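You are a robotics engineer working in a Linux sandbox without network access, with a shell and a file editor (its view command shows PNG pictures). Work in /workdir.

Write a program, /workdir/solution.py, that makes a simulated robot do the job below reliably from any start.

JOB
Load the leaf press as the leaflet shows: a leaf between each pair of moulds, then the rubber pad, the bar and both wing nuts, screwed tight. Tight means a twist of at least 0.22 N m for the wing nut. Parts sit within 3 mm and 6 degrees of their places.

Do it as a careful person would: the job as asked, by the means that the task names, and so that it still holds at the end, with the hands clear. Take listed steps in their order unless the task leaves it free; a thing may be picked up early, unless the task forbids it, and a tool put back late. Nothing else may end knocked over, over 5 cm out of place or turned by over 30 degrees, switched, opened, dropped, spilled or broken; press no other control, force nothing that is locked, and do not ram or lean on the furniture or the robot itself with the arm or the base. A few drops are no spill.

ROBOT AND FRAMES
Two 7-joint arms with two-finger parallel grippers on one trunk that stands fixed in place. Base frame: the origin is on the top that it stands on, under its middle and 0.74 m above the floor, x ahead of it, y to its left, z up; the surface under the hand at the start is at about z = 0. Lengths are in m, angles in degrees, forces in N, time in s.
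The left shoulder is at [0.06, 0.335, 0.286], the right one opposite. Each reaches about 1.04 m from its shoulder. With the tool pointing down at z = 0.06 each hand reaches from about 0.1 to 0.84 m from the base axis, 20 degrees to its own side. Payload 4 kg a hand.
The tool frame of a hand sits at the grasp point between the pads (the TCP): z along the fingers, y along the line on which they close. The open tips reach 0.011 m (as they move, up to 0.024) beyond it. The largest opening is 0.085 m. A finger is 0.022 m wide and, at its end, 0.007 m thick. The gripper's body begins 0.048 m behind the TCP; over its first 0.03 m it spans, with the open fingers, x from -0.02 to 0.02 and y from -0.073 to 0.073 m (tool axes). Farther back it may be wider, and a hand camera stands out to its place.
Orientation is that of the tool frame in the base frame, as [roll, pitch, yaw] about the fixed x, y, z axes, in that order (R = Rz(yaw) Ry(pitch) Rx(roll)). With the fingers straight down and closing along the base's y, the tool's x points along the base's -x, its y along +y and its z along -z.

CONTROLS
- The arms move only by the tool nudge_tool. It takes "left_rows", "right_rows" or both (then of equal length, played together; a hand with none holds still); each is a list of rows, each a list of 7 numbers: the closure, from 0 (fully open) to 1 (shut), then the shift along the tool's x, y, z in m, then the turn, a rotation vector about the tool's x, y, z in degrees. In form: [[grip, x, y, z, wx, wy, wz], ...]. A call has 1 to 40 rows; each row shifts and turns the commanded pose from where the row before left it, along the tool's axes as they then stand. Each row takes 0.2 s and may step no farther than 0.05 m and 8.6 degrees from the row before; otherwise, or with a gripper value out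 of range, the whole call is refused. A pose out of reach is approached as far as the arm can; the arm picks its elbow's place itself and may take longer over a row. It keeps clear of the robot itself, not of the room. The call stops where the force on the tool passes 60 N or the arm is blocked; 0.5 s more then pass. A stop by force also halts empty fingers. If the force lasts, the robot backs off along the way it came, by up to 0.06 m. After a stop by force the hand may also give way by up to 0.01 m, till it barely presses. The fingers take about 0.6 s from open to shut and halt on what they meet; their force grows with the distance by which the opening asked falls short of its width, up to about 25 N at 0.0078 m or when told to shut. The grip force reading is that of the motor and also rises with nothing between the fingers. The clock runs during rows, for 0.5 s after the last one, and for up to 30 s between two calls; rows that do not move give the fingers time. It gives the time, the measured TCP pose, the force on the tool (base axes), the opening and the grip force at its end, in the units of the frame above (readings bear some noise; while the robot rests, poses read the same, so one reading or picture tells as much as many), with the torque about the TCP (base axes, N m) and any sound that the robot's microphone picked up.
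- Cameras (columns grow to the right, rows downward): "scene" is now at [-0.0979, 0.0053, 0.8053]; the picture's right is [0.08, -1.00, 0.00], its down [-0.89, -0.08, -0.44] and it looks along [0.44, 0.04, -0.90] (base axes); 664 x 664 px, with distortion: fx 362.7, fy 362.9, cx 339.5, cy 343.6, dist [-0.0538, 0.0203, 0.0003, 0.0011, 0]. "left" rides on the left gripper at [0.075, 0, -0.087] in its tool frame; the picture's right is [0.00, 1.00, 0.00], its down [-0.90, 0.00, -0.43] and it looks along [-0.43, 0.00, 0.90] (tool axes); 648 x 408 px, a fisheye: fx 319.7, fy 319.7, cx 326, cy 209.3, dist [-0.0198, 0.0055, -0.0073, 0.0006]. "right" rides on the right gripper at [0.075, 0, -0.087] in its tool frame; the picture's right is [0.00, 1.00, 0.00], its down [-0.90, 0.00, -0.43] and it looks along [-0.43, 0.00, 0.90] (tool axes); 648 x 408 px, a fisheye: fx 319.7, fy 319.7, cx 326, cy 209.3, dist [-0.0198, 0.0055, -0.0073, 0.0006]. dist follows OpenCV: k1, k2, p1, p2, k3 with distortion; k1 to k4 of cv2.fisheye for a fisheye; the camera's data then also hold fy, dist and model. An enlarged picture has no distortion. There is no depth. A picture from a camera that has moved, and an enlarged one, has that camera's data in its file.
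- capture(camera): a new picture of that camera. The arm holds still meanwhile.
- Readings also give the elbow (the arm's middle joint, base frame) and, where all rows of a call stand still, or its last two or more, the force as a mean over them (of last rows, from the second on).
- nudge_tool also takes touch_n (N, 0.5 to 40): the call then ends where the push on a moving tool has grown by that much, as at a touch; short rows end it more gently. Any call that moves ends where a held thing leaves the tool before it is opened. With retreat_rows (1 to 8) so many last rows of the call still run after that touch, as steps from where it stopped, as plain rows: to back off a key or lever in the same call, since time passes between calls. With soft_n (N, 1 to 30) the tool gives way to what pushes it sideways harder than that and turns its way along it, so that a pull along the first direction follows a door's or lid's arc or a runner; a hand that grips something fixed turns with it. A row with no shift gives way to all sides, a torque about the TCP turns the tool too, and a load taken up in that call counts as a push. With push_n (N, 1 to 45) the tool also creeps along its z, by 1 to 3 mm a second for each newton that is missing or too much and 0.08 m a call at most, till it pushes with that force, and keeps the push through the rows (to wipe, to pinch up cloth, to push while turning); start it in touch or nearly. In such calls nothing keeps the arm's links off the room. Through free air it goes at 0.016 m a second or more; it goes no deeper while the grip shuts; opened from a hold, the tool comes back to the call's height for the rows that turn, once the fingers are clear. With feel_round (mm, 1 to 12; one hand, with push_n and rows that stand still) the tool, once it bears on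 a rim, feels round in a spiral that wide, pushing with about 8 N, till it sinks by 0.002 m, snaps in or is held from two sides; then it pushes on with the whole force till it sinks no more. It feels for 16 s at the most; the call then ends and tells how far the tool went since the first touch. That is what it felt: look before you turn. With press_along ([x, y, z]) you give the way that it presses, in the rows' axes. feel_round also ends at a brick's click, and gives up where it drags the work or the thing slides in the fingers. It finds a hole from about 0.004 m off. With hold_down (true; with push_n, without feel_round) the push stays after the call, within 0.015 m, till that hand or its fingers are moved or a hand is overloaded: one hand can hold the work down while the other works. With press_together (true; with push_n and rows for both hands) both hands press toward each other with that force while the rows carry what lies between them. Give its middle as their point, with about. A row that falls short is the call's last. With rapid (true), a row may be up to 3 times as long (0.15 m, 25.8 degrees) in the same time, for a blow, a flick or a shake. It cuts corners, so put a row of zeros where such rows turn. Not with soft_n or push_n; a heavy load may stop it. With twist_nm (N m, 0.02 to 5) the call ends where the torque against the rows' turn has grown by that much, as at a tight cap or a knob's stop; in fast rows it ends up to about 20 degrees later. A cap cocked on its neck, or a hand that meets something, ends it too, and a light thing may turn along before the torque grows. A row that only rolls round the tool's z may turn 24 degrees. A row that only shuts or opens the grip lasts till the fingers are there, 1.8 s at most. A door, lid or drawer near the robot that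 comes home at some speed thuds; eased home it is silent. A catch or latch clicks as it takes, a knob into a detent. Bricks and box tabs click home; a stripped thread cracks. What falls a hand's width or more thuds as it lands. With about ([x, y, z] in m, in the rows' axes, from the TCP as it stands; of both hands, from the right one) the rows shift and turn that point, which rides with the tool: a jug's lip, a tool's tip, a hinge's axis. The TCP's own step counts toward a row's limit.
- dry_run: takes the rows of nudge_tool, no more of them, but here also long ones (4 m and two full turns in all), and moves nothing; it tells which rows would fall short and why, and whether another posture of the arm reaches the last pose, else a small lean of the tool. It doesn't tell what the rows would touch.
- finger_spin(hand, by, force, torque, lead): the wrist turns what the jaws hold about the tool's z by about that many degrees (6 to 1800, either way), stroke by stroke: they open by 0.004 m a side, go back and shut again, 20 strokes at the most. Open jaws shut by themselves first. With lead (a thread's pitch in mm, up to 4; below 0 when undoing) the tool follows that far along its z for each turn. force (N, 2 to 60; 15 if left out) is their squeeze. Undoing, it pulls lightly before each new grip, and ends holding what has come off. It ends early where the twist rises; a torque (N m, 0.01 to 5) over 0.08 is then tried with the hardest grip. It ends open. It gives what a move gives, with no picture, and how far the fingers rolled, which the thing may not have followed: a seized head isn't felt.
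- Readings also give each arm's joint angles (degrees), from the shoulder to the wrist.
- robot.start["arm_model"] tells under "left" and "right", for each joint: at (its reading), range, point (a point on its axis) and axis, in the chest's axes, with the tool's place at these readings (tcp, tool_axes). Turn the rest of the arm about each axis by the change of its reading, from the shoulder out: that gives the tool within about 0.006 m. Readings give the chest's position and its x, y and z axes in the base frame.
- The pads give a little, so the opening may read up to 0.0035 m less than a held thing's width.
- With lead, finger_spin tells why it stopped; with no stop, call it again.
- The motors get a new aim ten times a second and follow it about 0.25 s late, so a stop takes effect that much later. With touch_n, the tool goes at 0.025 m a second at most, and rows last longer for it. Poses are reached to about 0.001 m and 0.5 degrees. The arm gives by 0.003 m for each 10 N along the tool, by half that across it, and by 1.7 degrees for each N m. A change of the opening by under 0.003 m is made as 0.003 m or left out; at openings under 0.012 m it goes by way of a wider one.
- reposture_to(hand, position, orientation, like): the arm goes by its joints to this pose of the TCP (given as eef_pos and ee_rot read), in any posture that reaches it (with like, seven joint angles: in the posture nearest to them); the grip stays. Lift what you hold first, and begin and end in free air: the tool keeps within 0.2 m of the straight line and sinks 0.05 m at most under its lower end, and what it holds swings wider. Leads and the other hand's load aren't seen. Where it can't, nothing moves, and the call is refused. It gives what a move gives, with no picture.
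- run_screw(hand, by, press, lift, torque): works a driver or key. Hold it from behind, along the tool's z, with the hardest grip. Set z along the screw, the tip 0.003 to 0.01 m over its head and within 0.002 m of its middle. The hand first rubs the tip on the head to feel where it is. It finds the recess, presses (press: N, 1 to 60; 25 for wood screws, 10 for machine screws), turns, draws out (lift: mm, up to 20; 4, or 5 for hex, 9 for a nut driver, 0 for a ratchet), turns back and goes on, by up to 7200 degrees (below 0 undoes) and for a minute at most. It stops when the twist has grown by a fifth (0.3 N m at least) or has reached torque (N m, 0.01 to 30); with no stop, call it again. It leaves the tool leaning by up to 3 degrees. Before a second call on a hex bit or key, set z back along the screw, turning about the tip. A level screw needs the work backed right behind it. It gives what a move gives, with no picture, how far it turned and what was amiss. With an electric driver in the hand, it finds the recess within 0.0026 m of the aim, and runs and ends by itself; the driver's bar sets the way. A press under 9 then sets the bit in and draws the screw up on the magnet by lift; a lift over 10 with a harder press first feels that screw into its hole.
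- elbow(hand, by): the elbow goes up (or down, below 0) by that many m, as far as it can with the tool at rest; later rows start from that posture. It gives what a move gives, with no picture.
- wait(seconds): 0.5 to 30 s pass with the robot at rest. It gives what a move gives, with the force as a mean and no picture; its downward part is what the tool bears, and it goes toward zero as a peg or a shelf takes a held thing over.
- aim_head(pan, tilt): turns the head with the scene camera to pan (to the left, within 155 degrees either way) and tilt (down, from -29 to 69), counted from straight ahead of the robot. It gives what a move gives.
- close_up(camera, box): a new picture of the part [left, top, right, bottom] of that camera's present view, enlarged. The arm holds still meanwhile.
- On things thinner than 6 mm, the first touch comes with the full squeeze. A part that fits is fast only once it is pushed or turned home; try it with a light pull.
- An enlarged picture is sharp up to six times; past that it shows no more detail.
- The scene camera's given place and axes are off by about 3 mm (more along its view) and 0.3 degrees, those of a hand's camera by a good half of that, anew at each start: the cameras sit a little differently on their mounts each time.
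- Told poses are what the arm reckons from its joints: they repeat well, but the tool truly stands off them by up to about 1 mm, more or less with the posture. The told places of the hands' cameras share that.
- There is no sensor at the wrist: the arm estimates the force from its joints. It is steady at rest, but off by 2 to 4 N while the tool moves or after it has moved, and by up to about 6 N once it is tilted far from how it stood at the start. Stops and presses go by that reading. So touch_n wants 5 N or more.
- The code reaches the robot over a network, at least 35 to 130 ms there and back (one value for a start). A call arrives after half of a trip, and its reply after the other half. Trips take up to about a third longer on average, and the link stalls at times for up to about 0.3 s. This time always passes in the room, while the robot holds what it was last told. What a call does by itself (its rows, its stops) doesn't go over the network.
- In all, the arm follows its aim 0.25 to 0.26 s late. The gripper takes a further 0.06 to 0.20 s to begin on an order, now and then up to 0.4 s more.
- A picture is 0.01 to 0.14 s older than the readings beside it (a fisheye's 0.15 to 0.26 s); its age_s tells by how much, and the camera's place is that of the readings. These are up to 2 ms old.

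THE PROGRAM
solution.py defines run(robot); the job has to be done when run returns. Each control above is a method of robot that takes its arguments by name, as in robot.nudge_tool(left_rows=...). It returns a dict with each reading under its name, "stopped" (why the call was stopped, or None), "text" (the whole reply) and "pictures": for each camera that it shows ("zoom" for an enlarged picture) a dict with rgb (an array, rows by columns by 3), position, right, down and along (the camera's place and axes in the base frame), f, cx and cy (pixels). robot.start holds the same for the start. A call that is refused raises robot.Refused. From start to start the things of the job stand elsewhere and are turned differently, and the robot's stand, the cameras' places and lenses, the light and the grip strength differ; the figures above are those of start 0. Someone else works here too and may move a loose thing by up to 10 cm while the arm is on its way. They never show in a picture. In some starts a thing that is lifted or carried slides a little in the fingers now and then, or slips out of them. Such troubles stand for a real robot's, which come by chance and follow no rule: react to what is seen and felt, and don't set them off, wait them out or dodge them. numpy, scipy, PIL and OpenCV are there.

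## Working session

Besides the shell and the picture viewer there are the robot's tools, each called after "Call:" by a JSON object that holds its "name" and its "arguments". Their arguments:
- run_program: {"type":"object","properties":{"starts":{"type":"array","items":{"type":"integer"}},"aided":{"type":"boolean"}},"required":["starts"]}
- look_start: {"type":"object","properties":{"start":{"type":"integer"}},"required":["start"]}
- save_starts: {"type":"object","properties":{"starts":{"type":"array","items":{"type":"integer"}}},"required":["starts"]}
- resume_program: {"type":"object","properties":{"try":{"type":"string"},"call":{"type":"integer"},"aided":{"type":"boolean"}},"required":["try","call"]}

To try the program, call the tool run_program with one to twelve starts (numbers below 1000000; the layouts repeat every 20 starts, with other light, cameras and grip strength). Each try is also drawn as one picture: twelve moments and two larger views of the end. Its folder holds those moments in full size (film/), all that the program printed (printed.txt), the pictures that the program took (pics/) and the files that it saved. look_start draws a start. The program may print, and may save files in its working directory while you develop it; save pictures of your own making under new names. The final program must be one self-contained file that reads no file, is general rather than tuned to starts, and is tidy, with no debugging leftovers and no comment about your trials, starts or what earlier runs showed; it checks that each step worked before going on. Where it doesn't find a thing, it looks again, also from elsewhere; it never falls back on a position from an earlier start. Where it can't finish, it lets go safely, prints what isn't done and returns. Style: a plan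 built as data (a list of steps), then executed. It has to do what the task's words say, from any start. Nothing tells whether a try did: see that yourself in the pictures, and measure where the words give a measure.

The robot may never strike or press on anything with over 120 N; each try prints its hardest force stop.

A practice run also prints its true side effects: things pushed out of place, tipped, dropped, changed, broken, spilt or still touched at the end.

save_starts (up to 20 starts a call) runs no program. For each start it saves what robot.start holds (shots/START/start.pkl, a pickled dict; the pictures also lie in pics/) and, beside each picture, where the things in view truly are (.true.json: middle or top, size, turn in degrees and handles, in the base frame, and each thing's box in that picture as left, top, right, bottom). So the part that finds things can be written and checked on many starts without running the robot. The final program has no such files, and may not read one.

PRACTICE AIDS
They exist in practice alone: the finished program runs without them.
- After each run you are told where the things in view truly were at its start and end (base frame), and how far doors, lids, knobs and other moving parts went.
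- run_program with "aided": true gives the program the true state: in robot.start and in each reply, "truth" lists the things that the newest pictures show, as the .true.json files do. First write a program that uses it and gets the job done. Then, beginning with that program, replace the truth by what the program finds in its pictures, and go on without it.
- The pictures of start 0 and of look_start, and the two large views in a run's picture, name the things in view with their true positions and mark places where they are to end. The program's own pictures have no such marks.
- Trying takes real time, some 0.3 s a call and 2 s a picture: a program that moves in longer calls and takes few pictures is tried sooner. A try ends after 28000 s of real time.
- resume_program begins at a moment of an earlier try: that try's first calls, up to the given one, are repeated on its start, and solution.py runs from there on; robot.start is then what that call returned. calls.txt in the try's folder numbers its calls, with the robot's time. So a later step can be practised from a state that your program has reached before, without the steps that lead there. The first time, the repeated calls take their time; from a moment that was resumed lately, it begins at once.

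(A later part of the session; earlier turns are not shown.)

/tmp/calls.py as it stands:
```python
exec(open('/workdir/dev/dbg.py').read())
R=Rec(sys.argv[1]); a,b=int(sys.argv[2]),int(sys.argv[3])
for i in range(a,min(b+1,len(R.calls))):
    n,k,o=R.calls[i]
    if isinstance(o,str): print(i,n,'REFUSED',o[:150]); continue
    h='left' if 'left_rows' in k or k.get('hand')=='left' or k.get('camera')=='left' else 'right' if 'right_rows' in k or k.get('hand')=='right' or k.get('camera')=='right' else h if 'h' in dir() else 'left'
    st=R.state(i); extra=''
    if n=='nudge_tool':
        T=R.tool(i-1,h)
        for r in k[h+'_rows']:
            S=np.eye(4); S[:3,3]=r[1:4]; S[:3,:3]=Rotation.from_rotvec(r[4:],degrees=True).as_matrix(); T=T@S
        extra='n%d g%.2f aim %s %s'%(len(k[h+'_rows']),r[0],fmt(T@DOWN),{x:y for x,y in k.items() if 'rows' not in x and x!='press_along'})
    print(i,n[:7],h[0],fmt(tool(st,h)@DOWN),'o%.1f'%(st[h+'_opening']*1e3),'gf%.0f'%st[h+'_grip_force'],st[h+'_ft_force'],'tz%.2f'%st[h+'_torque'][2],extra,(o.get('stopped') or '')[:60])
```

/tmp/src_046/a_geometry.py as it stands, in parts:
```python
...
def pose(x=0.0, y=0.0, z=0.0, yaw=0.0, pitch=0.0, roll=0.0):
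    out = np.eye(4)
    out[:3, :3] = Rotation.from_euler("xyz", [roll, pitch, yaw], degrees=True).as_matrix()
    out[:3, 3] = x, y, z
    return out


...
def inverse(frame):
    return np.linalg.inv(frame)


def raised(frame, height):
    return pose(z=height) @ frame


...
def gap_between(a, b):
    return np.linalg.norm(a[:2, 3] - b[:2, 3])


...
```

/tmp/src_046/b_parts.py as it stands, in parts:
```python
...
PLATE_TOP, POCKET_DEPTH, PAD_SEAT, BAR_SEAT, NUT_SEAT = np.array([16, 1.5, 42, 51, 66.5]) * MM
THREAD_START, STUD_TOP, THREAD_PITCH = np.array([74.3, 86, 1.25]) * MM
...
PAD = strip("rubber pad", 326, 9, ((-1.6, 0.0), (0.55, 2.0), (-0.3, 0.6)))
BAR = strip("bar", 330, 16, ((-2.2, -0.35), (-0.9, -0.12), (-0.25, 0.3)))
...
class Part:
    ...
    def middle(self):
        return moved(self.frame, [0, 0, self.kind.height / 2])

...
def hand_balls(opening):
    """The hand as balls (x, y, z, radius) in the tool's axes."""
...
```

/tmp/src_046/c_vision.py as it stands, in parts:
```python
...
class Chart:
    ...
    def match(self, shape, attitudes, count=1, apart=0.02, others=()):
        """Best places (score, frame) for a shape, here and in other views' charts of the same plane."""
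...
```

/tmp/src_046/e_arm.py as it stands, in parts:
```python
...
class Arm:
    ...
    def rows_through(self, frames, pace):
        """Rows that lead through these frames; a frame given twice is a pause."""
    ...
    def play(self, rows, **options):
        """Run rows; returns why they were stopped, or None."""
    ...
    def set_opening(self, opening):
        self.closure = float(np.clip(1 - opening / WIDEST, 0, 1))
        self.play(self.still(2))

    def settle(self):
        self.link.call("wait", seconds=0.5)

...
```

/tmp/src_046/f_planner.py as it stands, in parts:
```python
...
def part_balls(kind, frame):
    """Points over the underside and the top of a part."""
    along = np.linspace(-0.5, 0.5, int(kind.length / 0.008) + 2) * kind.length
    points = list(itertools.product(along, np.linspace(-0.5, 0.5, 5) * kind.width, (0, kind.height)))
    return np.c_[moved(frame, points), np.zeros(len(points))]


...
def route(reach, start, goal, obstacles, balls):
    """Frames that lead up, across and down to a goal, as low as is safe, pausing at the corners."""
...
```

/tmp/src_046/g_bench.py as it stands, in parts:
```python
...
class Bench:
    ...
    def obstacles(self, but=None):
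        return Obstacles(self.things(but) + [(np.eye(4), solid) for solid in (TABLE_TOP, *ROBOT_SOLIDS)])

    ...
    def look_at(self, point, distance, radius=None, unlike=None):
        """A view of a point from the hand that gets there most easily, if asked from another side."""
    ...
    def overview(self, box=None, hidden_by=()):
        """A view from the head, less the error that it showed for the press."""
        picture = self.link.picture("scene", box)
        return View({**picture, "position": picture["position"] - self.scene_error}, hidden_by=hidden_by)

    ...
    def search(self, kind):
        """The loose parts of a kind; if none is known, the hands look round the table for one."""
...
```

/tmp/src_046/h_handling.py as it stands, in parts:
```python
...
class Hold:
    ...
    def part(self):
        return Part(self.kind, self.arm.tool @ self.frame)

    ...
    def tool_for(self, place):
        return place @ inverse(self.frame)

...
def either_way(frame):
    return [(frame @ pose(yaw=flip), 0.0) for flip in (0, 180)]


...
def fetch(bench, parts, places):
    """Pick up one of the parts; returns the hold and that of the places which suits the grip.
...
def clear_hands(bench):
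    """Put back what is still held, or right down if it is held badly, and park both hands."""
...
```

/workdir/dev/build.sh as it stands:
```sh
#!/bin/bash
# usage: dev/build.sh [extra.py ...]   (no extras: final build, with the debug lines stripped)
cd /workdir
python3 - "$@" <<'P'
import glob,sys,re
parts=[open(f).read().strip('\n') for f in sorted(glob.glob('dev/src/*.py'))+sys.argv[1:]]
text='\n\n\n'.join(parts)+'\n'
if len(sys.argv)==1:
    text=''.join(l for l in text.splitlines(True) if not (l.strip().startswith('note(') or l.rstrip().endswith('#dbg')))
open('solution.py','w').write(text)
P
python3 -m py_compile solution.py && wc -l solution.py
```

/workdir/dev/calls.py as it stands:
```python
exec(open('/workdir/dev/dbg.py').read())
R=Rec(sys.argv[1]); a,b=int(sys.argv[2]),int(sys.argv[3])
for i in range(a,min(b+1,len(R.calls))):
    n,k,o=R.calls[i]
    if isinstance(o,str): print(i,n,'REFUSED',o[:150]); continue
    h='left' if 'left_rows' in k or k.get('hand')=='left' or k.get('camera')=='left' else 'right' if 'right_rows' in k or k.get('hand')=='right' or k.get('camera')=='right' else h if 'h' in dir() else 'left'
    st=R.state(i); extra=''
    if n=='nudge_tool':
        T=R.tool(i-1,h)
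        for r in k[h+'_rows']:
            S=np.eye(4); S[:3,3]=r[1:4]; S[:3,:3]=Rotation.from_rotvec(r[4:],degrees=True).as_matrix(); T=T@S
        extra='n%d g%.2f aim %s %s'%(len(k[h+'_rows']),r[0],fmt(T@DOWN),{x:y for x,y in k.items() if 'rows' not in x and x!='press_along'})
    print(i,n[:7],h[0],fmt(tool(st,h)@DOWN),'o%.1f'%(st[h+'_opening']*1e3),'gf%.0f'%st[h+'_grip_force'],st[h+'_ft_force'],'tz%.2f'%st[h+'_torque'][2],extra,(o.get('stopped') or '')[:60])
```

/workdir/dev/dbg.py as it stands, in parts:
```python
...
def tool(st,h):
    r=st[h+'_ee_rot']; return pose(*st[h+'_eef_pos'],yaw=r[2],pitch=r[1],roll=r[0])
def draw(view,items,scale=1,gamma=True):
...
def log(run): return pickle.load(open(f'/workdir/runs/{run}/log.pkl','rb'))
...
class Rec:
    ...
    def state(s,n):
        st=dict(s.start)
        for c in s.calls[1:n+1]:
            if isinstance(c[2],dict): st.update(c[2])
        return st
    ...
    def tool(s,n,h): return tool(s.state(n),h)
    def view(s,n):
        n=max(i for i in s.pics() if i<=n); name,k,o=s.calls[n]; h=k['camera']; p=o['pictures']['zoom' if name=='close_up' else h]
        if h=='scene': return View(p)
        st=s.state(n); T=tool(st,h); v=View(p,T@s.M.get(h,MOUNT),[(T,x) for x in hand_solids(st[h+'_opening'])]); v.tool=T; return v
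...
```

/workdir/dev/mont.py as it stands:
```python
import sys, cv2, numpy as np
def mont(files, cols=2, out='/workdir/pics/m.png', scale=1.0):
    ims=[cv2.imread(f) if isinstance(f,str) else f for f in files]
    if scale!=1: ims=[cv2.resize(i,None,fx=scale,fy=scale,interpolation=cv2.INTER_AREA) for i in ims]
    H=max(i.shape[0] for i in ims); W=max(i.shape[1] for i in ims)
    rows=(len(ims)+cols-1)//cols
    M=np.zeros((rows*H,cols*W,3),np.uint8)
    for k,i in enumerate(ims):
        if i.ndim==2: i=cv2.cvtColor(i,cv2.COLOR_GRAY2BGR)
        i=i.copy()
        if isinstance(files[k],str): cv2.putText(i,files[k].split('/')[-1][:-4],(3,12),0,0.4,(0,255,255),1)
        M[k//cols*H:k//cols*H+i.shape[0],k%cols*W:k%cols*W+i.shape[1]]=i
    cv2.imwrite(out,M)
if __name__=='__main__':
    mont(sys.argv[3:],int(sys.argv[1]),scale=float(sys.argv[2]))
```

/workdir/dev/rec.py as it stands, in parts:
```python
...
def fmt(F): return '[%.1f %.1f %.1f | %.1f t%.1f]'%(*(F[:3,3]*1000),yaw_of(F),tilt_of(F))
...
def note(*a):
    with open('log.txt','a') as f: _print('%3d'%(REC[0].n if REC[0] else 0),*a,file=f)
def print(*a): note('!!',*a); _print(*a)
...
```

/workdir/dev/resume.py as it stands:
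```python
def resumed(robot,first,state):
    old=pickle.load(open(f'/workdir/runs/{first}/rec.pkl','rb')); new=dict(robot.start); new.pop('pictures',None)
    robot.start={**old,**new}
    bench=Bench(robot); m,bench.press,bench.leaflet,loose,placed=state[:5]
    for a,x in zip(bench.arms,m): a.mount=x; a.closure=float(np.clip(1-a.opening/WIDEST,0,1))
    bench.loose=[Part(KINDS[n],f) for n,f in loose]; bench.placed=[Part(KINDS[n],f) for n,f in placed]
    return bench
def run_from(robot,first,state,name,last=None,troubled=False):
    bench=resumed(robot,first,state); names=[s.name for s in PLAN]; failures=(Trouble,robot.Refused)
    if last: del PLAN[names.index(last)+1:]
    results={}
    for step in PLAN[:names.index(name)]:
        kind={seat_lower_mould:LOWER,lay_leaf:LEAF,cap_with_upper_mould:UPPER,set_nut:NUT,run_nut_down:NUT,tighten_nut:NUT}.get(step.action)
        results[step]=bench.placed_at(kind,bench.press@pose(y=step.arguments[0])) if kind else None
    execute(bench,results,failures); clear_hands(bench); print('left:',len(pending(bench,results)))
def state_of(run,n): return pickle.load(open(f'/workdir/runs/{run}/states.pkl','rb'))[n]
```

```bash
cd /workdir; cat > /tmp/a.py <<'EOF'
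exec(open('/workdir/dev/dbg.py').read())
import re,os
out=[]
for run in sorted(glob.glob('/workdir/runs/0[234]*_*')):
    if not os.path.exists(run+'/calls.txt') or not os.path.exists(run+'/log.txt'): continue
    L=open(run+'/log.txt').read()
    if 'look over the bench' not in L: continue
    if not re.search('left the tool|not held',L): continue
    R=Rec(os.path.basename(run)); step=None
    for l in L.split('\n'):
        m=re.match(r'\s*(\d+) ([a-z].*)',l)
        if m: step=m.group(2)
        m=re.match(r'\s*(\d+)   (left|right) grip',l)
        if m: side=m.group(2); g=int(m.group(1))
        m=re.match(r'\s*(\d+)   (stopped: .*left the tool|opening)',l)
        if m:
            n=int(m.group(1))
            k=[i for i in range(g,n+1) if isinstance(R.calls[i][2],dict) and R.calls[i][2].get(side+'_grip_force',0)>8]
            if not k: continue
            a,b=R.tool(k[0],side),R.tool(n,side)
            out.append((R.state(n)['time_s']-R.state(k[0])['time_s'],gap_between(a,b)*1000,b[2,3]*1000,step[:22],m.group(2)[:7],os.path.basename(run)))
for o in sorted(out): print('%.1fs %3.0fmm z%3.0f %s %s %s'%o)
EOF
python3 /tmp/a.py | awk '{printf "%s | ", $0; if(NR%2==0) print ""}'
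```

```text
2.3s   0mm z 52 put on upper mould 1 opening 042_start76 | 2.3s   1mm z 54 seat lower mould 1 opening 024_start47 | 
2.4s   0mm z 56 seat lower mould 2 opening 046_start94 | 2.4s   0mm z 61 put on the right wing  opening 046_start90 | 
2.4s   0mm z 62 put on upper mould 4 opening 042_start80 | 2.4s   0mm z 62 put on upper mould 4 opening 024_start43 | 
2.4s   1mm z 54 seat lower mould 2 opening 041_start70 | 2.4s   1mm z 51 put on upper mould 1 opening 041_start65 | 
2.5s   0mm z 59 put on the right wing  opening 036_start59 | 2.5s   0mm z 51 put on upper mould 2 opening 021_start35 | 
2.6s   0mm z 54 seat lower mould 2 opening 021_start20 | 2.7s   1mm z 54 seat lower mould 1 opening 036_start53 | 
2.8s   0mm z 61 put on the left wing n opening 042_start74 | 2.9s   0mm z 54 put on upper mould 3 opening 041_start63 | 
2.9s   1mm z 53 seat lower mould 3 opening 036_start59 | 3.8s   3mm z154 put on the left wing n stopped 021_start33 | 
3.8s   0mm z134 put on upper mould 2 stopped 046_start100 | 3.8s   1mm z128 put on upper mould 4 stopped 046_start89 | 
3.9s   6mm z152 put on the left wing n stopped 042_start74 | 3.9s   0mm z141 put on the bar stopped 041_start69 | 
4.0s   5mm z142 put on the bar stopped 042_start74 | 4.0s  34mm z153 put on the left wing n stopped 041_start63 | 
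4.1s   1mm z142 seat lower mould 2 stopped 046_start94 | 4.1s  16mm z111 put on upper mould 3 stopped 046_start97 | 
4.1s  40mm z143 put on the bar stopped 046_start90 | 4.2s  78mm z 95 put on upper mould 1 stopped 024_start44 | 
4.2s  17mm z 75 put on the right wing  stopped 021_start20 | 4.2s  44mm z143 put on the rubber pad stopped 046_start90 | 
4.3s   1mm z127 put on upper mould 1 stopped 046_start93 | 4.6s  54mm z152 put on the left wing n stopped 041_start69 | 
4.7s  87mm z152 put on the right wing  stopped 041_start64 | 4.7s   0mm z166 seat lower mould 4 stopped 021_start33 | 
4.7s  15mm z 55 put on the right wing  stopped 046_start90 | 4.8s  21mm z144 put on upper mould 3 stopped 046_start97 | 
5.0s   0mm z179 seat lower mould 4 stopped 043_start71 | 5.0s   6mm z 62 put on the right wing  stopped 021_start36 | 
5.3s 174mm z136 put on upper mould 3 stopped 046_start89 | 5.4s 247mm z153 put on the left wing n stopped 042_start74 | 
5.6s 177mm z 81 put on the right wing  stopped 046_start97 | 5.6s  72mm z 76 seat lower mould 4 stopped 024_start44 | 
5.7s 203mm z148 seat lower mould 3 stopped 024_start43 | 5.9s  17mm z 78 put on the right wing  stopped 041_start62 | 
6.0s  55mm z 77 put on the right wing  stopped 046_start97 | 6.7s 243mm z105 seat lower mould 3 stopped 024_start40 | 
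7.3s 224mm z 81 seat lower mould 1 stopped 046_start94 | 7.3s 128mm z 86 put on the right wing  stopped 024_start45 | 
7.5s 292mm z 96 put on upper mould 4 stopped 046_start89 | 9.2s  43mm z 70 put on the right wing  stopped 046_start97 | 
9.7s 299mm z 80 seat lower mould 1 opening 043_start87 | 11.4s 113mm z136 put on the rubber pad stopped 043_start82 | 
17.6s 415mm z 89 seat lower mould 4 opening 046_start93 | 22.0s 103mm z158 seat lower mould 3 stopped 024_start40 | 
40.9s 353mm z 79 seat lower mould 2 opening 042_start78 | 49.9s 212mm z160 seat lower mould 2 stopped 042_start78 | 
87.3s 108mm z163 put on the rubber pad stopped 036_start60 | 
```

View /workdir/runs/046_start95/film.png

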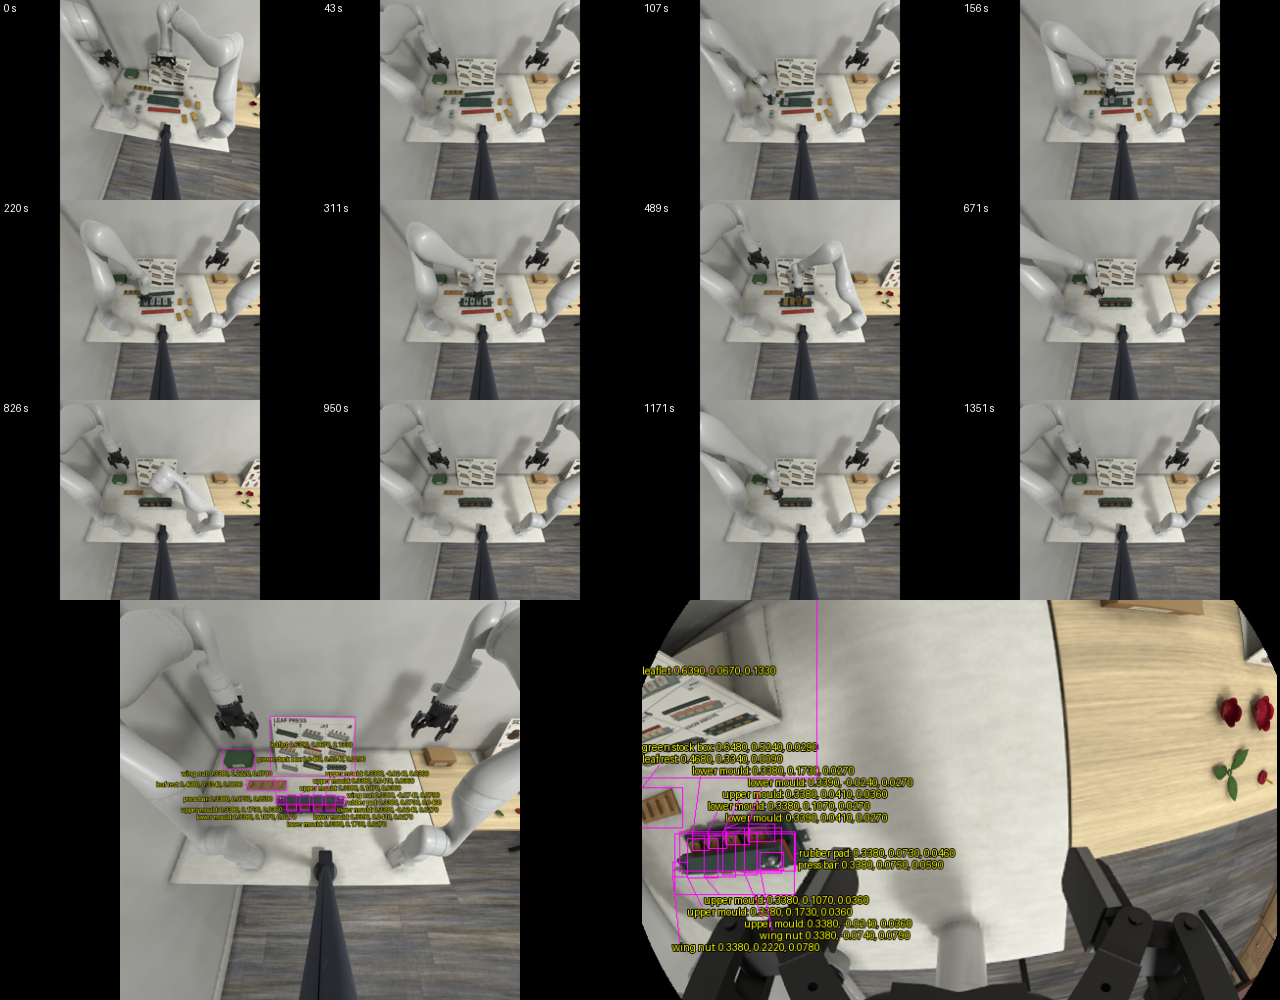

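```bash
cd /workdir
cat > dev/x21.py <<'EOF'
def stage_drop(bench,kind,height,d):
    seat=bench.press@pose(z=height,yaw=90)
    hold,place=fetch(bench,bench.search(kind),either_way(seat)); arm=hold.arm
    goal=raised(hold.tool_for(raised(place,STUD_TOP-height)),0.03)
    balls=np.vstack([hand_balls(0.04),part_balls(kind,hold.frame)])
    rows=arm.rows_through(route(arm.reach,arm.tool,goal,bench.obstacles(),balls),0.036)
    T=arm.tool; out=[]
    for r in rows:
        D=np.eye(4); D[:3,3]=r[1:4]; D[:3,:3]=Rotation.from_rotvec(r[4:],degrees=True).as_matrix()
        off=abs((inverse(bench.press)@T@hold.frame)[0,3]); new=abs((inverse(bench.press)@T@D@hold.frame)[0,3])
        if new<d:
            s=(off-d)/(off-new); out.append([r[0],*(np.array(r[1:])*s)]); break
        out.append(r); T=T@D
    arm.play(out); note('dropping at',fmt(inverse(bench.press)@hold.part.frame)); arm.set_opening(0.05); arm.settle()
def run(robot):
    n=int(open('/tmp/cnt').read()); open('/tmp/cnt','w').write(str(n+1))
    first='043_start83'; bench=resumed(robot,first,state_of(first,321))
    for kind,height,d in ((PAD,PAD_SEAT,[0.015,0.035,0.047,0.056,0.066][n]),(BAR,BAR_SEAT,[0.066,0.056,0.047,0.035,0.015][n])):
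        stage_drop(bench,kind,height,d); lost=bench.hold.part; clear_hands(bench)
        scene=bench.overview(); spot=np.r_[lost.middle[:2],0.02]
        a=bench.look_at(spot,0.2+kind.length/2,0.08+kind.length/2); n1=REC[0].n
        b=bench.look_at(spot,0.2+kind.length/2,0.08+kind.length/2,unlike=a)
        note('views',kind.name,n1,REC[0].n,fmt(lost.frame),[(t['centre'],t['yaw'],t['tilt']) for t in bench.link.readings['truth'] if t['name'] in ('rubber pad','press bar')])
    clear_hands(bench)
EOF
echo 0 > /tmp/cnt; dev/build.sh dev/resume.py dev/x21.py dev/rec.py
```

```text
2165 solution.py
```

Call:
{"name": "resume_program", "arguments": {"try": "043_start83", "call": 321, "aided": true}}

```text
start 83: the program ran to its end; ended at 563 s after 48 calls; force stops 0; side effects: none; picture: runs/047_start83/film.png
truly, at the start (base frame, m): lower mould middle [0.259, 0.136, 0.011], turned -91.0 degrees; leaf blank middle [0.462, 0.228, 0.019], turned -85.0 degrees; upper mould middle [0.224, -0.321, 0.006], turned -81.0 degrees; lower mould middle [0.144, 0.195, 0.011], turned -117.0 degrees; leaf blank middle [0.467, 0.173, 0.019], turned -85.0 degrees; upper mould middle [0.225, -0.406, 0.006], turned 1.0 degrees; lower mould middle [0.361, 0.158, 0.011], turned -99.0 degrees; leaf blank middle [0.471, 0.117, 0.019], turned -85.0 degrees; upper mould middle [0.325, -0.323, 0.006], turned -92.0 degrees; lower mould middle [0.272, 0.293, 0.011], turned -98.0 degrees; leaf blank middle [0.476, 0.061, 0.019], turned -85.0 degrees; upper mould middle [0.328, -0.449, 0.006], turned -110.0 degrees; rubber pad middle [0.186, -0.074, 0.005], turned -103.0 degrees; press bar middle [0.474, -0.15, 0.008], turned -91.0 degrees; wing nut middle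 [0.419, -0.374, 0.012], turned -46.0 degrees; wing nut middle [0.42, -0.476, 0.01], turned 2.0 degrees
truly, at the end (base frame, m): lower mould middle [0.338, -0.175, 0.027], turned -90.0 degrees; upper mould middle [0.337, -0.11, 0.036], turned -90.0 degrees; lower mould middle [0.337, -0.11, 0.027], turned 90.0 degrees; upper mould middle [0.339, -0.042, 0.036], turned -90.0 degrees; lower mould middle [0.338, 0.022, 0.027], turned 90.0 degrees; upper mould middle [0.338, -0.175, 0.036], turned -90.0 degrees; lower mould middle [0.339, -0.042, 0.027], turned -90.0 degrees; upper mould middle [0.339, 0.022, 0.036], turned 90.0 degrees; rubber pad middle [0.237, -0.081, 0.005], turned -79.0 degrees; press bar middle [0.474, -0.15, 0.008], turned -91.0 degrees; wing nut middle [0.419, -0.374, 0.012], turned -46.0 degrees; wing nut middle [0.42, -0.476, 0.01], turned 2.0 degrees; leaflet middle [0.639, -0.06, 0.133], turned -91.0 degrees; leaf rest middle [0.469, 0.145, 0.009], turned -85.0 degrees; green stock box middle [0.648, 0.374, 0.029], turned -88.0 degrees
nsfer), transfer.place
           ~~~~^^^^^^^^^^^^^^^^^
  File "solution.py", line 1501, in take
    hold.check()
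    ~~~~~~~~~~^^
  File "solution.py", line 1419, in check
    raise Trouble(f"the {self.kind.name} is not held as it should be")
<run_path>.Trouble: the bar is not held as it should be
```

Call:
{"name": "resume_program", "arguments": {"try": "043_start83", "call": 321, "aided": true}}

```text
start 83: the program ran to its end; ended at 617 s after 84 calls; force stops 0; side effects: none; picture: runs/048_start83/film.png
truly, at the start (base frame, m): lower mould middle [0.259, 0.136, 0.011], turned -91.0 degrees; leaf blank middle [0.462, 0.228, 0.019], turned -85.0 degrees; upper mould middle [0.224, -0.321, 0.006], turned -81.0 degrees; lower mould middle [0.144, 0.195, 0.011], turned -117.0 degrees; leaf blank middle [0.467, 0.173, 0.019], turned -85.0 degrees; upper mould middle [0.225, -0.406, 0.006], turned 1.0 degrees; lower mould middle [0.361, 0.158, 0.011], turned -99.0 degrees; leaf blank middle [0.471, 0.117, 0.019], turned -85.0 degrees; upper mould middle [0.325, -0.323, 0.006], turned -92.0 degrees; lower mould middle [0.272, 0.293, 0.011], turned -98.0 degrees; leaf blank middle [0.476, 0.061, 0.019], turned -85.0 degrees; upper mould middle [0.328, -0.449, 0.006], turned -110.0 degrees; rubber pad middle [0.186, -0.074, 0.005], turned -103.0 degrees; press bar middle [0.474, -0.15, 0.008], turned -91.0 degrees; wing nut middle [0.419, -0.374, 0.012], turned -46.0 degrees; wing nut middle [0.42, -0.476, 0.01], turned 2.0 degrees
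truly, at the end (base frame, m): lower mould middle [0.338, -0.175, 0.027], turned -90.0 degrees; upper mould middle [0.337, -0.11, 0.036], turned -90.0 degrees; lower mould middle [0.337, -0.11, 0.027], turned 90.0 degrees; upper mould middle [0.339, -0.042, 0.036], turned -90.0 degrees; lower mould middle [0.338, 0.022, 0.027], turned 90.0 degrees; upper mould middle [0.338, -0.175, 0.036], turned -90.0 degrees; lower mould middle [0.339, -0.042, 0.027], turned -90.0 degrees; upper mould middle [0.339, 0.022, 0.036], turned 90.0 degrees; rubber pad middle [0.305, -0.068, 0.047], turned -93.0 degrees; press bar middle [0.407, -0.097, 0.02], turned -92.0 degrees; wing nut middle [0.419, -0.374, 0.012], turned -46.0 degrees; wing nut middle [0.42, -0.476, 0.01], turned 2.0 degrees; green stock box middle [0.648, 0.374, 0.029], turned -88.0 degrees; leaf rest middle [0.469, 0.145, 0.009], turned -85.0 degrees
```

Call:
{"name": "resume_program", "arguments": {"try": "043_start83", "call": 321, "aided": true}}

```text
start 83: the program ran to its end; ended at 615 s after 77 calls; force stops 0; side effects: none; picture: runs/049_start83/film.png
truly, at the start (base frame, m): lower mould middle [0.259, 0.136, 0.011], turned -91.0 degrees; leaf blank middle [0.462, 0.228, 0.019], turned -85.0 degrees; upper mould middle [0.224, -0.321, 0.006], turned -81.0 degrees; lower mould middle [0.144, 0.195, 0.011], turned -117.0 degrees; leaf blank middle [0.467, 0.173, 0.019], turned -85.0 degrees; upper mould middle [0.225, -0.406, 0.006], turned 1.0 degrees; lower mould middle [0.361, 0.158, 0.011], turned -99.0 degrees; leaf blank middle [0.471, 0.117, 0.019], turned -85.0 degrees; upper mould middle [0.325, -0.323, 0.006], turned -92.0 degrees; lower mould middle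 [0.272, 0.293, 0.011], turned -98.0 degrees; leaf blank middle [0.476, 0.061, 0.019], turned -85.0 degrees; upper mould middle [0.328, -0.449, 0.006], turned -110.0 degrees; rubber pad middle [0.186, -0.074, 0.005], turned -103.0 degrees; press bar middle [0.474, -0.15, 0.008], turned -91.0 degrees; wing nut middle [0.419, -0.374, 0.012], turned -46.0 degrees; wing nut middle [0.42, -0.476, 0.01], turned 2.0 degrees
truly, at the end (base frame, m): lower mould middle [0.338, -0.175, 0.027], turned -90.0 degrees; upper mould middle [0.337, -0.11, 0.036], turned -90.0 degrees; lower mould middle [0.337, -0.11, 0.027], turned 90.0 degrees; upper mould middle [0.339, -0.042, 0.036], turned -90.0 degrees; lower mould middle [0.338, 0.022, 0.027], turned 90.0 degrees; upper mould middle [0.338, -0.175, 0.036], turned -90.0 degrees; lower mould middle [0.339, -0.042, 0.027], turned -90.0 degrees; upper mould middle [0.339, 0.022, 0.036], turned 90.0 degrees; rubber pad middle [0.269, -0.061, 0.012], turned -90.0 degrees; press bar middle [0.438, -0.098, 0.011], turned -90.0 degrees; wing nut middle [0.419, -0.374, 0.012], turned -46.0 degrees; wing nut middle [0.42, -0.476, 0.01], turned 2.0 degrees; green stock box middle [0.648, 0.374, 0.029], turned -88.0 degrees; leaf rest middle [0.47, 0.145, 0.009], turned -85.0 degrees
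```

Call:
{"name": "resume_program", "arguments": {"try": "043_start83", "call": 321, "aided": true}}

```text
start 83: the program ran to its end; ended at 609 s after 76 calls; force stops 0; side effects: none; picture: runs/050_start83/film.png
truly, at the start (base frame, m): lower mould middle [0.259, 0.136, 0.011], turned -91.0 degrees; leaf blank middle [0.462, 0.228, 0.019], turned -85.0 degrees; upper mould middle [0.224, -0.321, 0.006], turned -81.0 degrees; lower mould middle [0.144, 0.195, 0.011], turned -117.0 degrees; leaf blank middle [0.467, 0.173, 0.019], turned -85.0 degrees; upper mould middle [0.225, -0.406, 0.006], turned 1.0 degrees; lower mould middle [0.361, 0.158, 0.011], turned -99.0 degrees; leaf blank middle [0.471, 0.117, 0.019], turned -85.0 degrees; upper mould middle [0.325, -0.323, 0.006], turned -92.0 degrees; lower mould middle [0.272, 0.293, 0.011], turned -98.0 degrees; leaf blank middle [0.476, 0.061, 0.019], turned -85.0 degrees; upper mould middle [0.328, -0.449, 0.006], turned -110.0 degrees; rubber pad middle [0.186, -0.074, 0.005], turned -103.0 degrees; press bar middle [0.474, -0.15, 0.008], turned -91.0 degrees; wing nut middle [0.419, -0.374, 0.012], turned -46.0 degrees; wing nut middle [0.42, -0.476, 0.01], turned 2.0 degrees
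truly, at the end (base frame, m): lower mould middle [0.338, -0.175, 0.027], turned -90.0 degrees; upper mould middle [0.337, -0.11, 0.036], turned -90.0 degrees; lower mould middle [0.337, -0.11, 0.027], turned 90.0 degrees; upper mould middle [0.339, -0.042, 0.036], turned -90.0 degrees; lower mould middle [0.338, 0.022, 0.027], turned 90.0 degrees; upper mould middle [0.338, -0.175, 0.036], turned -90.0 degrees; lower mould middle [0.339, -0.042, 0.027], turned -90.0 degrees; upper mould middle [0.339, 0.022, 0.036], turned 90.0 degrees; rubber pad middle [0.182, -0.057, 0.005], turned -100.0 degrees; press bar middle [0.373, -0.088, 0.05], turned -90.0 degrees; wing nut middle [0.419, -0.374, 0.012], turned -46.0 degrees; wing nut middle [0.42, -0.476, 0.01], turned 2.0 degrees; green stock box middle [0.648, 0.374, 0.029], turned -88.0 degrees; leaf rest middle [0.469, 0.145, 0.009], turned -85.0 degrees
```

Call:
{"name": "resume_program", "arguments": {"try": "043_start83", "call": 321, "aided": true}}

```text
start 83: the program ran to its end; ended at 616 s after 80 calls; force stops 0; side effects: none; picture: runs/051_start83/film.png
truly, at the start (base frame, m): lower mould middle [0.259, 0.136, 0.011], turned -91.0 degrees; leaf blank middle [0.462, 0.228, 0.019], turned -85.0 degrees; upper mould middle [0.224, -0.321, 0.006], turned -81.0 degrees; lower mould middle [0.144, 0.195, 0.011], turned -117.0 degrees; leaf blank middle [0.467, 0.173, 0.019], turned -85.0 degrees; upper mould middle [0.225, -0.406, 0.006], turned 1.0 degrees; lower mould middle [0.361, 0.158, 0.011], turned -99.0 degrees; leaf blank middle [0.471, 0.117, 0.019], turned -85.0 degrees; upper mould middle [0.325, -0.323, 0.006], turned -92.0 degrees; lower mould middle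 [0.272, 0.293, 0.011], turned -98.0 degrees; leaf blank middle [0.476, 0.061, 0.019], turned -85.0 degrees; upper mould middle [0.328, -0.449, 0.006], turned -110.0 degrees; rubber pad middle [0.186, -0.074, 0.005], turned -103.0 degrees; press bar middle [0.474, -0.15, 0.008], turned -91.0 degrees; wing nut middle [0.419, -0.374, 0.012], turned -46.0 degrees; wing nut middle [0.42, -0.476, 0.01], turned 2.0 degrees
truly, at the end (base frame, m): lower mould middle [0.337, -0.175, 0.027], turned -91.0 degrees; upper mould middle [0.337, -0.11, 0.036], turned -90.0 degrees; lower mould middle [0.337, -0.11, 0.027], turned 90.0 degrees; upper mould middle [0.339, -0.042, 0.036], turned -90.0 degrees; lower mould middle [0.338, 0.023, 0.027], turned 89.0 degrees; upper mould middle [0.337, -0.175, 0.036], turned -91.0 degrees; lower mould middle [0.339, -0.042, 0.027], turned -90.0 degrees; upper mould middle [0.339, 0.023, 0.036], turned 90.0 degrees; rubber pad middle [0.258, -0.059, 0.005], turned -90.0 degrees; press bar middle [0.482, -0.095, 0.011], turned -86.0 degrees; wing nut middle [0.419, -0.374, 0.012], turned -46.0 degrees; wing nut middle [0.42, -0.476, 0.01], turned 2.0 degrees; green stock box middle [0.648, 0.374, 0.029], turned -88.0 degrees; leaf rest middle [0.503, 0.147, 0.009], turned -79.0 degrees
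```

```bash
cd /workdir; cat /tmp/cnt; grep -H "dropping\|views\|Error" runs/04[789]_*/log.txt runs/05[01]_*/log.txt | cut -c6-260
```

```text
5047_start83/log.txt: 13 dropping at [-14.6 2.4 115.6 | 88.6 t0.4]
047_start83/log.txt: 35 views rubber pad 31 35 [323.9 -73.4 115.5 | 88.5 t0.4] [([0.237, -0.081, 0.005], -79.0, 0), ([0.474, -0.15, 0.008], -91.0, 0)]
048_start83/log.txt: 16 dropping at [-34.9 5.9 116.2 | 87.0 t0.5]
048_start83/log.txt: 38 views rubber pad 34 38 [303.6 -70.5 116.4 | 86.9 t0.4] [([0.305, -0.068, 0.047], -93.0, 0), ([0.474, -0.15, 0.008], -91.0, 0)]
048_start83/log.txt: 54 dropping at [54.9 -23.1 116.4 | 89.5 t0.1]
048_start83/log.txt: 73 views bar 70 73 [393.6 -99.6 116.4 | 89.5 t0.1] [([0.305, -0.068, 0.047], -93.0, 0), ([0.407, -0.097, 0.02], -92.0, 90)]
049_start83/log.txt: 14 dropping at [-47.0 6.6 114.9 | 86.1 t0.2]
049_start83/log.txt: 36 views rubber pad 32 36 [291.7 -69.8 115.0 | 86.1 t0.2] [([0.269, -0.061, 0.012], -90.0, 155), ([0.474, -0.15, 0.008], -91.0, 0)]
049_start83/log.txt: 47 dropping at [46.5 -17.9 115.9 | 89.8 t0.1]
049_start83/log.txt: 68 views bar 65 68 [385.1 -94.5 116.0 | 89.9 t0.2] [([0.269, -0.061, 0.012], -90.0, 155), ([0.438, -0.098, 0.011], -90.0, 179)]
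050_start83/log.txt: 13 dropping at [-56.2 8.1 115.2 | 85.3 t0.2]
050_start83/log.txt: 34 views rubber pad 31 34 [282.2 -68.7 115.8 | 85.2 t0.2] [([0.182, -0.057, 0.005], -100.0, 0), ([0.474, -0.15, 0.008], -91.0, 0)]
050_start83/log.txt: 48 dropping at [34.8 -13.0 116.2 | 89.5 t0.0]
050_start83/log.txt: 67 views bar 64 67 [373.8 -89.9 115.3 | 89.5 t0.0] [([0.182, -0.057, 0.005], -100.0, 0), ([0.373, -0.088, 0.05], -90.0, 0)]
051_start83/log.txt: 15 dropping at [-65.9 8.5 115.7 | 84.3 t0.3]
051_start83/log.txt: 36 views rubber pad 33 36 [273.1 -68.0 115.9 | 84.3 t0.8] [([0.258, -0.059, 0.005], -90.0, 0), ([0.474, -0.15, 0.008], -91.0, 0)]
051_start83/log.txt: 51 dropping at [14.3 -5.4 115.2 | 90.0 t0.2]
051_start83/log.txt: 71 views bar 67 71 [353.3 -82.0 115.2 | 89.9 t0.3] [([0.258, -0.059, 0.005], -90.0, 0), ([0.482, -0.095, 0.011], -86.0, 4)]
```

```bash
cd /workdir
cat > /tmp/a.py <<'EOF'
exec(open('/workdir/dev/dbg.py').read())
ims=[]
for run,ns in (('048_start83',(70,73)),('049_start83',(32,36,65,68)),('051_start83',(67,71))):
    R=Rec(run)
    for n in ns: ims.append(cv2.resize(draw(R.view(n),[]),(400,400)))
mont(ims,4)
EOF
python3 /tmp/a.py; python3 dev/calls.py 047_start83 36 48 | cut -c1-130
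```

```text
36 nudge_t r [474.6 -150.6 145.1 | -91.1 t0.1] o52.4 gf0 [-0.2, -0.5, 0.0] tz-0.02 n19 g0.39 aim [475.1 -151.2 145.4 | -91.2 t0.0]
37 wait r [474.5 -150.9 145.6 | -91.1 t0.1] o52.4 gf0 [-0.2, -0.5, -0.1] tz-0.04  
38 capture r [474.5 -150.9 145.6 | -91.1 t0.1] o52.4 gf0 [-0.2, -0.5, -0.1] tz-0.04  
39 nudge_t r [473.1 -151.7 49.9 | -91.7 t0.1] o52.4 gf0 [-1.1, -0.2, -0.4] tz0.03 n7 g0.39 aim [473.6 -152.1 50.4 | -91.4 t0.0] {}
40 nudge_t r [474.0 -152.7 50.2 | -91.1 t0.1] o52.4 gf0 [-1.2, 0.2, -0.3] tz-0.06 n1 g0.39 aim [473.5 -152.0 50.2 | -91.5 t0.0] {}
41 nudge_t r [473.8 -151.6 50.9 | -91.1 t0.1] o52.4 gf0 [-1.1, 1.0, -1.1] tz-0.05 n1 g0.39 aim [473.7 -152.3 50.3 | -91.3 t0.0] {}
42 nudge_t r [473.4 -152.3 50.5 | -91.6 t0.1] o52.4 gf0 [0.0, -1.0, 0.1] tz-0.06 n1 g0.39 aim [473.7 -151.9 50.5 | -91.3 t0.0] {} 
43 nudge_t r [473.0 -152.5 24.7 | -91.6 t0.4] o52.4 gf0 [0.6, 1.6, -0.1] tz-0.03 n7 g0.39 aim [473.6 -152.1 25.4 | -91.4 t0.0] {'t
44 wait r [473.0 -152.3 25.1 | -91.6 t0.4] o52.4 gf0 [0.6, 1.6, -0.1] tz-0.03  
45 capture r [473.0 -152.3 25.1 | -91.6 t0.4] o52.4 gf0 [0.6, 1.6, -0.1] tz-0.03  
46 nudge_t r [473.0 -152.3 25.2 | -91.5 t0.4] o40.1 gf39 [0.9, 1.3, -0.9] tz0.02 n2 g0.67 aim [473.0 -152.3 25.1 | -91.6 t0.4] {} 
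47 nudge_t r [474.4 -151.9 62.9 | -91.7 t0.3] o30.4 gf2 [0.1, 0.3, -0.4] tz-0.01 n4 g0.67 aim [473.0 -152.3 60.2 | -91.5 t0.4] {} 
48 wait r [473.4 -152.0 60.1 | -91.6 t0.4] o28.3 gf0 [0.4, -0.7, -0.4] tz0.00  
```

View /workdir/pics/m.png

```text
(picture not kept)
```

```bash
cd /workdir; sed -n '/^class Chart/,$p' dev/src/c_vision.py; grep -n "^def \|^class \|^[A-Z_, ]* = " dev/src/a_geometry.py dev/src/c_vision.py | cut -d: -f3-
```

```text
class Chart:
    """A view redrawn square to the xy plane of a frame, true for things in that plane."""

    def __init__(self, view, frame, half, step):
        self.view, self.frame, self.step = view, frame, step
        counts = np.round(np.broadcast_to(half, 2) / step).astype(int)
        grid = np.mgrid[-counts[0]:counts[0] + 1, -counts[1]:counts[1] + 1].transpose(1, 2, 0)
        self.grid = np.dstack([grid * step, np.zeros(grid.shape[:2])])
        self.points = moved(frame, self.grid)
        self.rgb = np.maximum(view.at(view.project(self.points)), 0)
        seen = view.visible(self.points.reshape(-1, 3)).reshape(grid.shape[:2])
        self.seen = cv2.erode(seen.astype(np.uint8), np.ones((5, 5))) > 0
        level = np.median(self.rgb[self.seen]) if self.seen.any() else 100.0
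        tone = cv2.GaussianBlur(np.log(self.rgb + 0.3 * level + 1), (0, 0), 0.8)
        dx, dy = cv2.Sobel(tone, -1, 0, 1), cv2.Sobel(tone, -1, 1, 0)
        edges = np.dstack([(dx * dx - dy * dy).sum(2), 2 * (dx * dy).sum(2)])
        size = np.linalg.norm(edges, axis=2)
        grain = np.median(size[self.seen]) if self.seen.any() else 1.0
        self.edges = (edges * (self.seen / (size + 12 * grain + 1e-4))[..., None]).astype(np.float32)

    def scores(self, shape, attitude):
        """How well a shape in this attitude to the chart suits each cell."""
        eye = moved(inverse(self.frame), self.view.eye)

        def on_chart(points):
            return (eye + (points - eye) * eye[2] / (eye[2] - points[:, 2:]))[:, :2]

        points, tangents, weights = shape.outline(attitude, eye)
        spots = on_chart(moved(attitude, points))
        along = on_chart(moved(attitude, points + tangents * MM)) - spots
        weights = weights * np.linalg.norm(along, axis=1)
        angle = 2 * np.arctan2(along[:, 1], along[:, 0])
        cells = np.round(spots / self.step).astype(int)
        reach = np.abs(cells).max(0)
        kernel = np.zeros((*(2 * reach + 1), 2), np.float32)
        np.add.at(kernel, tuple((cells + reach).T),
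                  -np.c_[np.cos(angle), np.sin(angle)] * (weights / weights.sum())[:, None])
        return sum(cv2.filter2D(self.edges[..., k], -1, kernel[..., k], borderType=cv2.BORDER_CONSTANT) for k in (0, 1))

    def match(self, shape, attitudes, count=1, apart=0.02, others=()):
        """Best places (score, frame) for a shape, here and in other views' charts of the same plane."""
        scores = np.array([np.mean([chart.scores(shape, attitude) for chart in (self, *others)], 0)
                           for attitude in attitudes])
        best, which = scores.max(0), scores.argmax(0)
        found = []
        for _ in range(count):
            cell = np.unravel_index(best.argmax(), best.shape)
            found.append((float(best[cell]), self.frame @ pose(*self.grid[cell]) @ attitudes[which[cell]]))
            cv2.circle(best, (int(cell[1]), int(cell[0])), int(apart / self.step), -1.0, -1)
        return found


def edge_offsets(view, points, tangents, reach):
    """How far the picture's edges lie off these edge points, across them, in pixels."""
    pixels = view.project(points)
    along = view.project(points + tangents * 0.1 * MM) - pixels
    scale = view.picture["f"] / np.linalg.norm(points - view.eye, axis=1).mean()
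    foreshortening = np.linalg.norm(along, axis=1) / (0.1 * MM * scale)
    along = unit(along)
    across = along[:, ::-1] * [1, -1]
    reach = max(reach * scale, 1.5)
    steps = np.arange(-np.ceil(reach) - 2, np.ceil(reach) + 2.25, 0.5)
    lines = pixels[:, None] + steps[None, :, None] * across[:, None]
    profile = sum(view.at(lines + k * along[:, None]) for k in (-2, -1, 0, 1, 2)) / 5
    slope = np.linalg.norm(profile[:, 2:] - profile[:, :-2], axis=2)
    steps = steps[1:-1]
    peaks = np.zeros_like(slope)
    middle = slope[:, 1:-1]
    peaks[:, 1:-1] = middle * (middle >= slope[:, :-2]) * (middle > slope[:, 2:])
    pick = (peaks * np.exp(-(steps / reach) ** 2)).argmax(1).clip(1, len(steps) - 2)
    rows = np.arange(len(pick))
    before, peak, after = (slope[rows, pick + k] for k in (-1, 0, 1))
    offsets = steps[pick] + 0.25 * ((after - before) / np.maximum(2 * peak - before - after, 1e-6)).clip(-1, 1)
    clarity = peaks[rows, pick] ** 2 / (peaks[rows, pick] ** 2 + (0.02 * profile.mean((1, 2)) + 1.5) ** 2)
    return pixels, across, offsets, clarity, np.minimum(foreshortening, 1) * view.shows(pixels), scale


# The ways in which a thing may move in a fit: rows of a shift and a turn, in the base axes.
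FREE = np.eye(6)
FLAT, LEVEL, SHIFT = FREE[[0, 1, 5]], FREE[[0, 1, 2, 5]], FREE[:3]


def nudged(frame, change):
    """The frame shifted and turned (radians) about its origin, along the base axes."""
    out = frame.copy()
    out[:3, :3] = Rotation.from_rotvec(change[3:]).as_matrix() @ frame[:3, :3]
    out[:3, 3] += change[:3]
    return out


def fit(shape, frame, views, freedom=LEVEL, reach=2 * MM, stiffness=0.02):
    """Move a shape until its edges lie on the pictures' edges.

    Returns the frame and the share of its visible edges that the pictures bear out.
    """
    prior = stiffness * freedom ** 2 @ [1e6, 1e6, 1e6, 1e3, 1e3, 1e3]
    total, support = np.zeros(len(freedom)), 0.0
    for width in np.geomspace(reach, 0.35 * MM, 8):
        rows, errors, weights, agree, whole = [], [], [], 0.0, 1e-9
        for view in views:
            points, tangents, weight = shape.outline(frame, view.eye, view.hidden_by)
            if len(points) < 8:
                continue
            pixels, across, offsets, clarity, shown, scale = edge_offsets(
                view, moved(frame, points), tangents @ frame[:3, :3].T, width)
            shifts = [view.project(moved(nudged(frame, 1e-5 * way), points)) - pixels for way in freedom]
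            rows.append(np.einsum("knj,nj->nk", shifts, across) / 1e-5)
            errors.append(offsets)
            spread = max(0.5 * width * scale, 0.7)
            weights.append(weight * shown * clarity / (1 + (offsets / spread) ** 2))
            agree += np.sum(weight * shown * clarity * (np.abs(offsets) < max(0.4 * MM * scale, 1.2)))
            whole += np.sum(weight * shown)
        if whole < 5:
            return frame, 0.0
        rows, errors, weights = np.vstack(rows), np.hstack(errors), np.hstack(weights)
        step = np.linalg.solve(rows.T @ (rows * weights[:, None]) + np.diag(prior),
                               rows.T @ (weights * errors) - prior * total)
        total += step
        frame, support = nudged(frame, step @ freedom), agree / whole
    return frame, support


def best_fit(shape, starts, views, freedom=LEVEL, reach=2 * MM):
    """The best of the fits from several starts; parallel edges mislead a single one.

    The starts are tried a few at a time, until the pictures bear one out well.
    """
    best = (starts[0], 0.0)
    for first in range(0, len(starts), 7):
        fits = [fit(shape, start, views, freedom, reach) for start in starts[first:first + 7]]
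        best = max([best, *fits], key=lambda hit: hit[1])
        if best[1] > 0.78:
            break
    return best


def around(frame, *spreads):
    """A frame and rings of frames round it."""
    return [frame] + [pose(*shift) @ frame for spread in spreads for shift in circle(spread, corners=6)]
MM = 0.001
class Trouble(Exception):
def pose(x=0.0, y=0.0, z=0.0, yaw=0.0, pitch=0.0, roll=0.0):
def moved(frame, points):
def inverse(frame):
def raised(frame, height):
def yaw_of(frame):
def tilt_of(frame):
def turn_between(a, b):
def gap_between(a, b):
def height_over(a, b):
def wrapped(angle, period=360.0):
def unit(vectors):
def rectangle(length, width, x=0.0, y=0.0):
def circle(radius, x=0.0, y=0.0, corners=32):
def lens(length, width, corners=16):
class Prism:
class Shape:
class View:
def project(lens_data, points):
class Chart:
def edge_offsets(view, points, tangents, reach):
FREE = np.eye(6)
FLAT, LEVEL, SHIFT = FREE[[0, 1, 5]], FREE[[0, 1, 2, 5]], FREE[:3]
def nudged(frame, change):
def fit(shape, frame, views, freedom=LEVEL, reach=2 * MM, stiffness=0.02):
def best_fit(shape, starts, views, freedom=LEVEL, reach=2 * MM):
def around(frame, *spreads):
```

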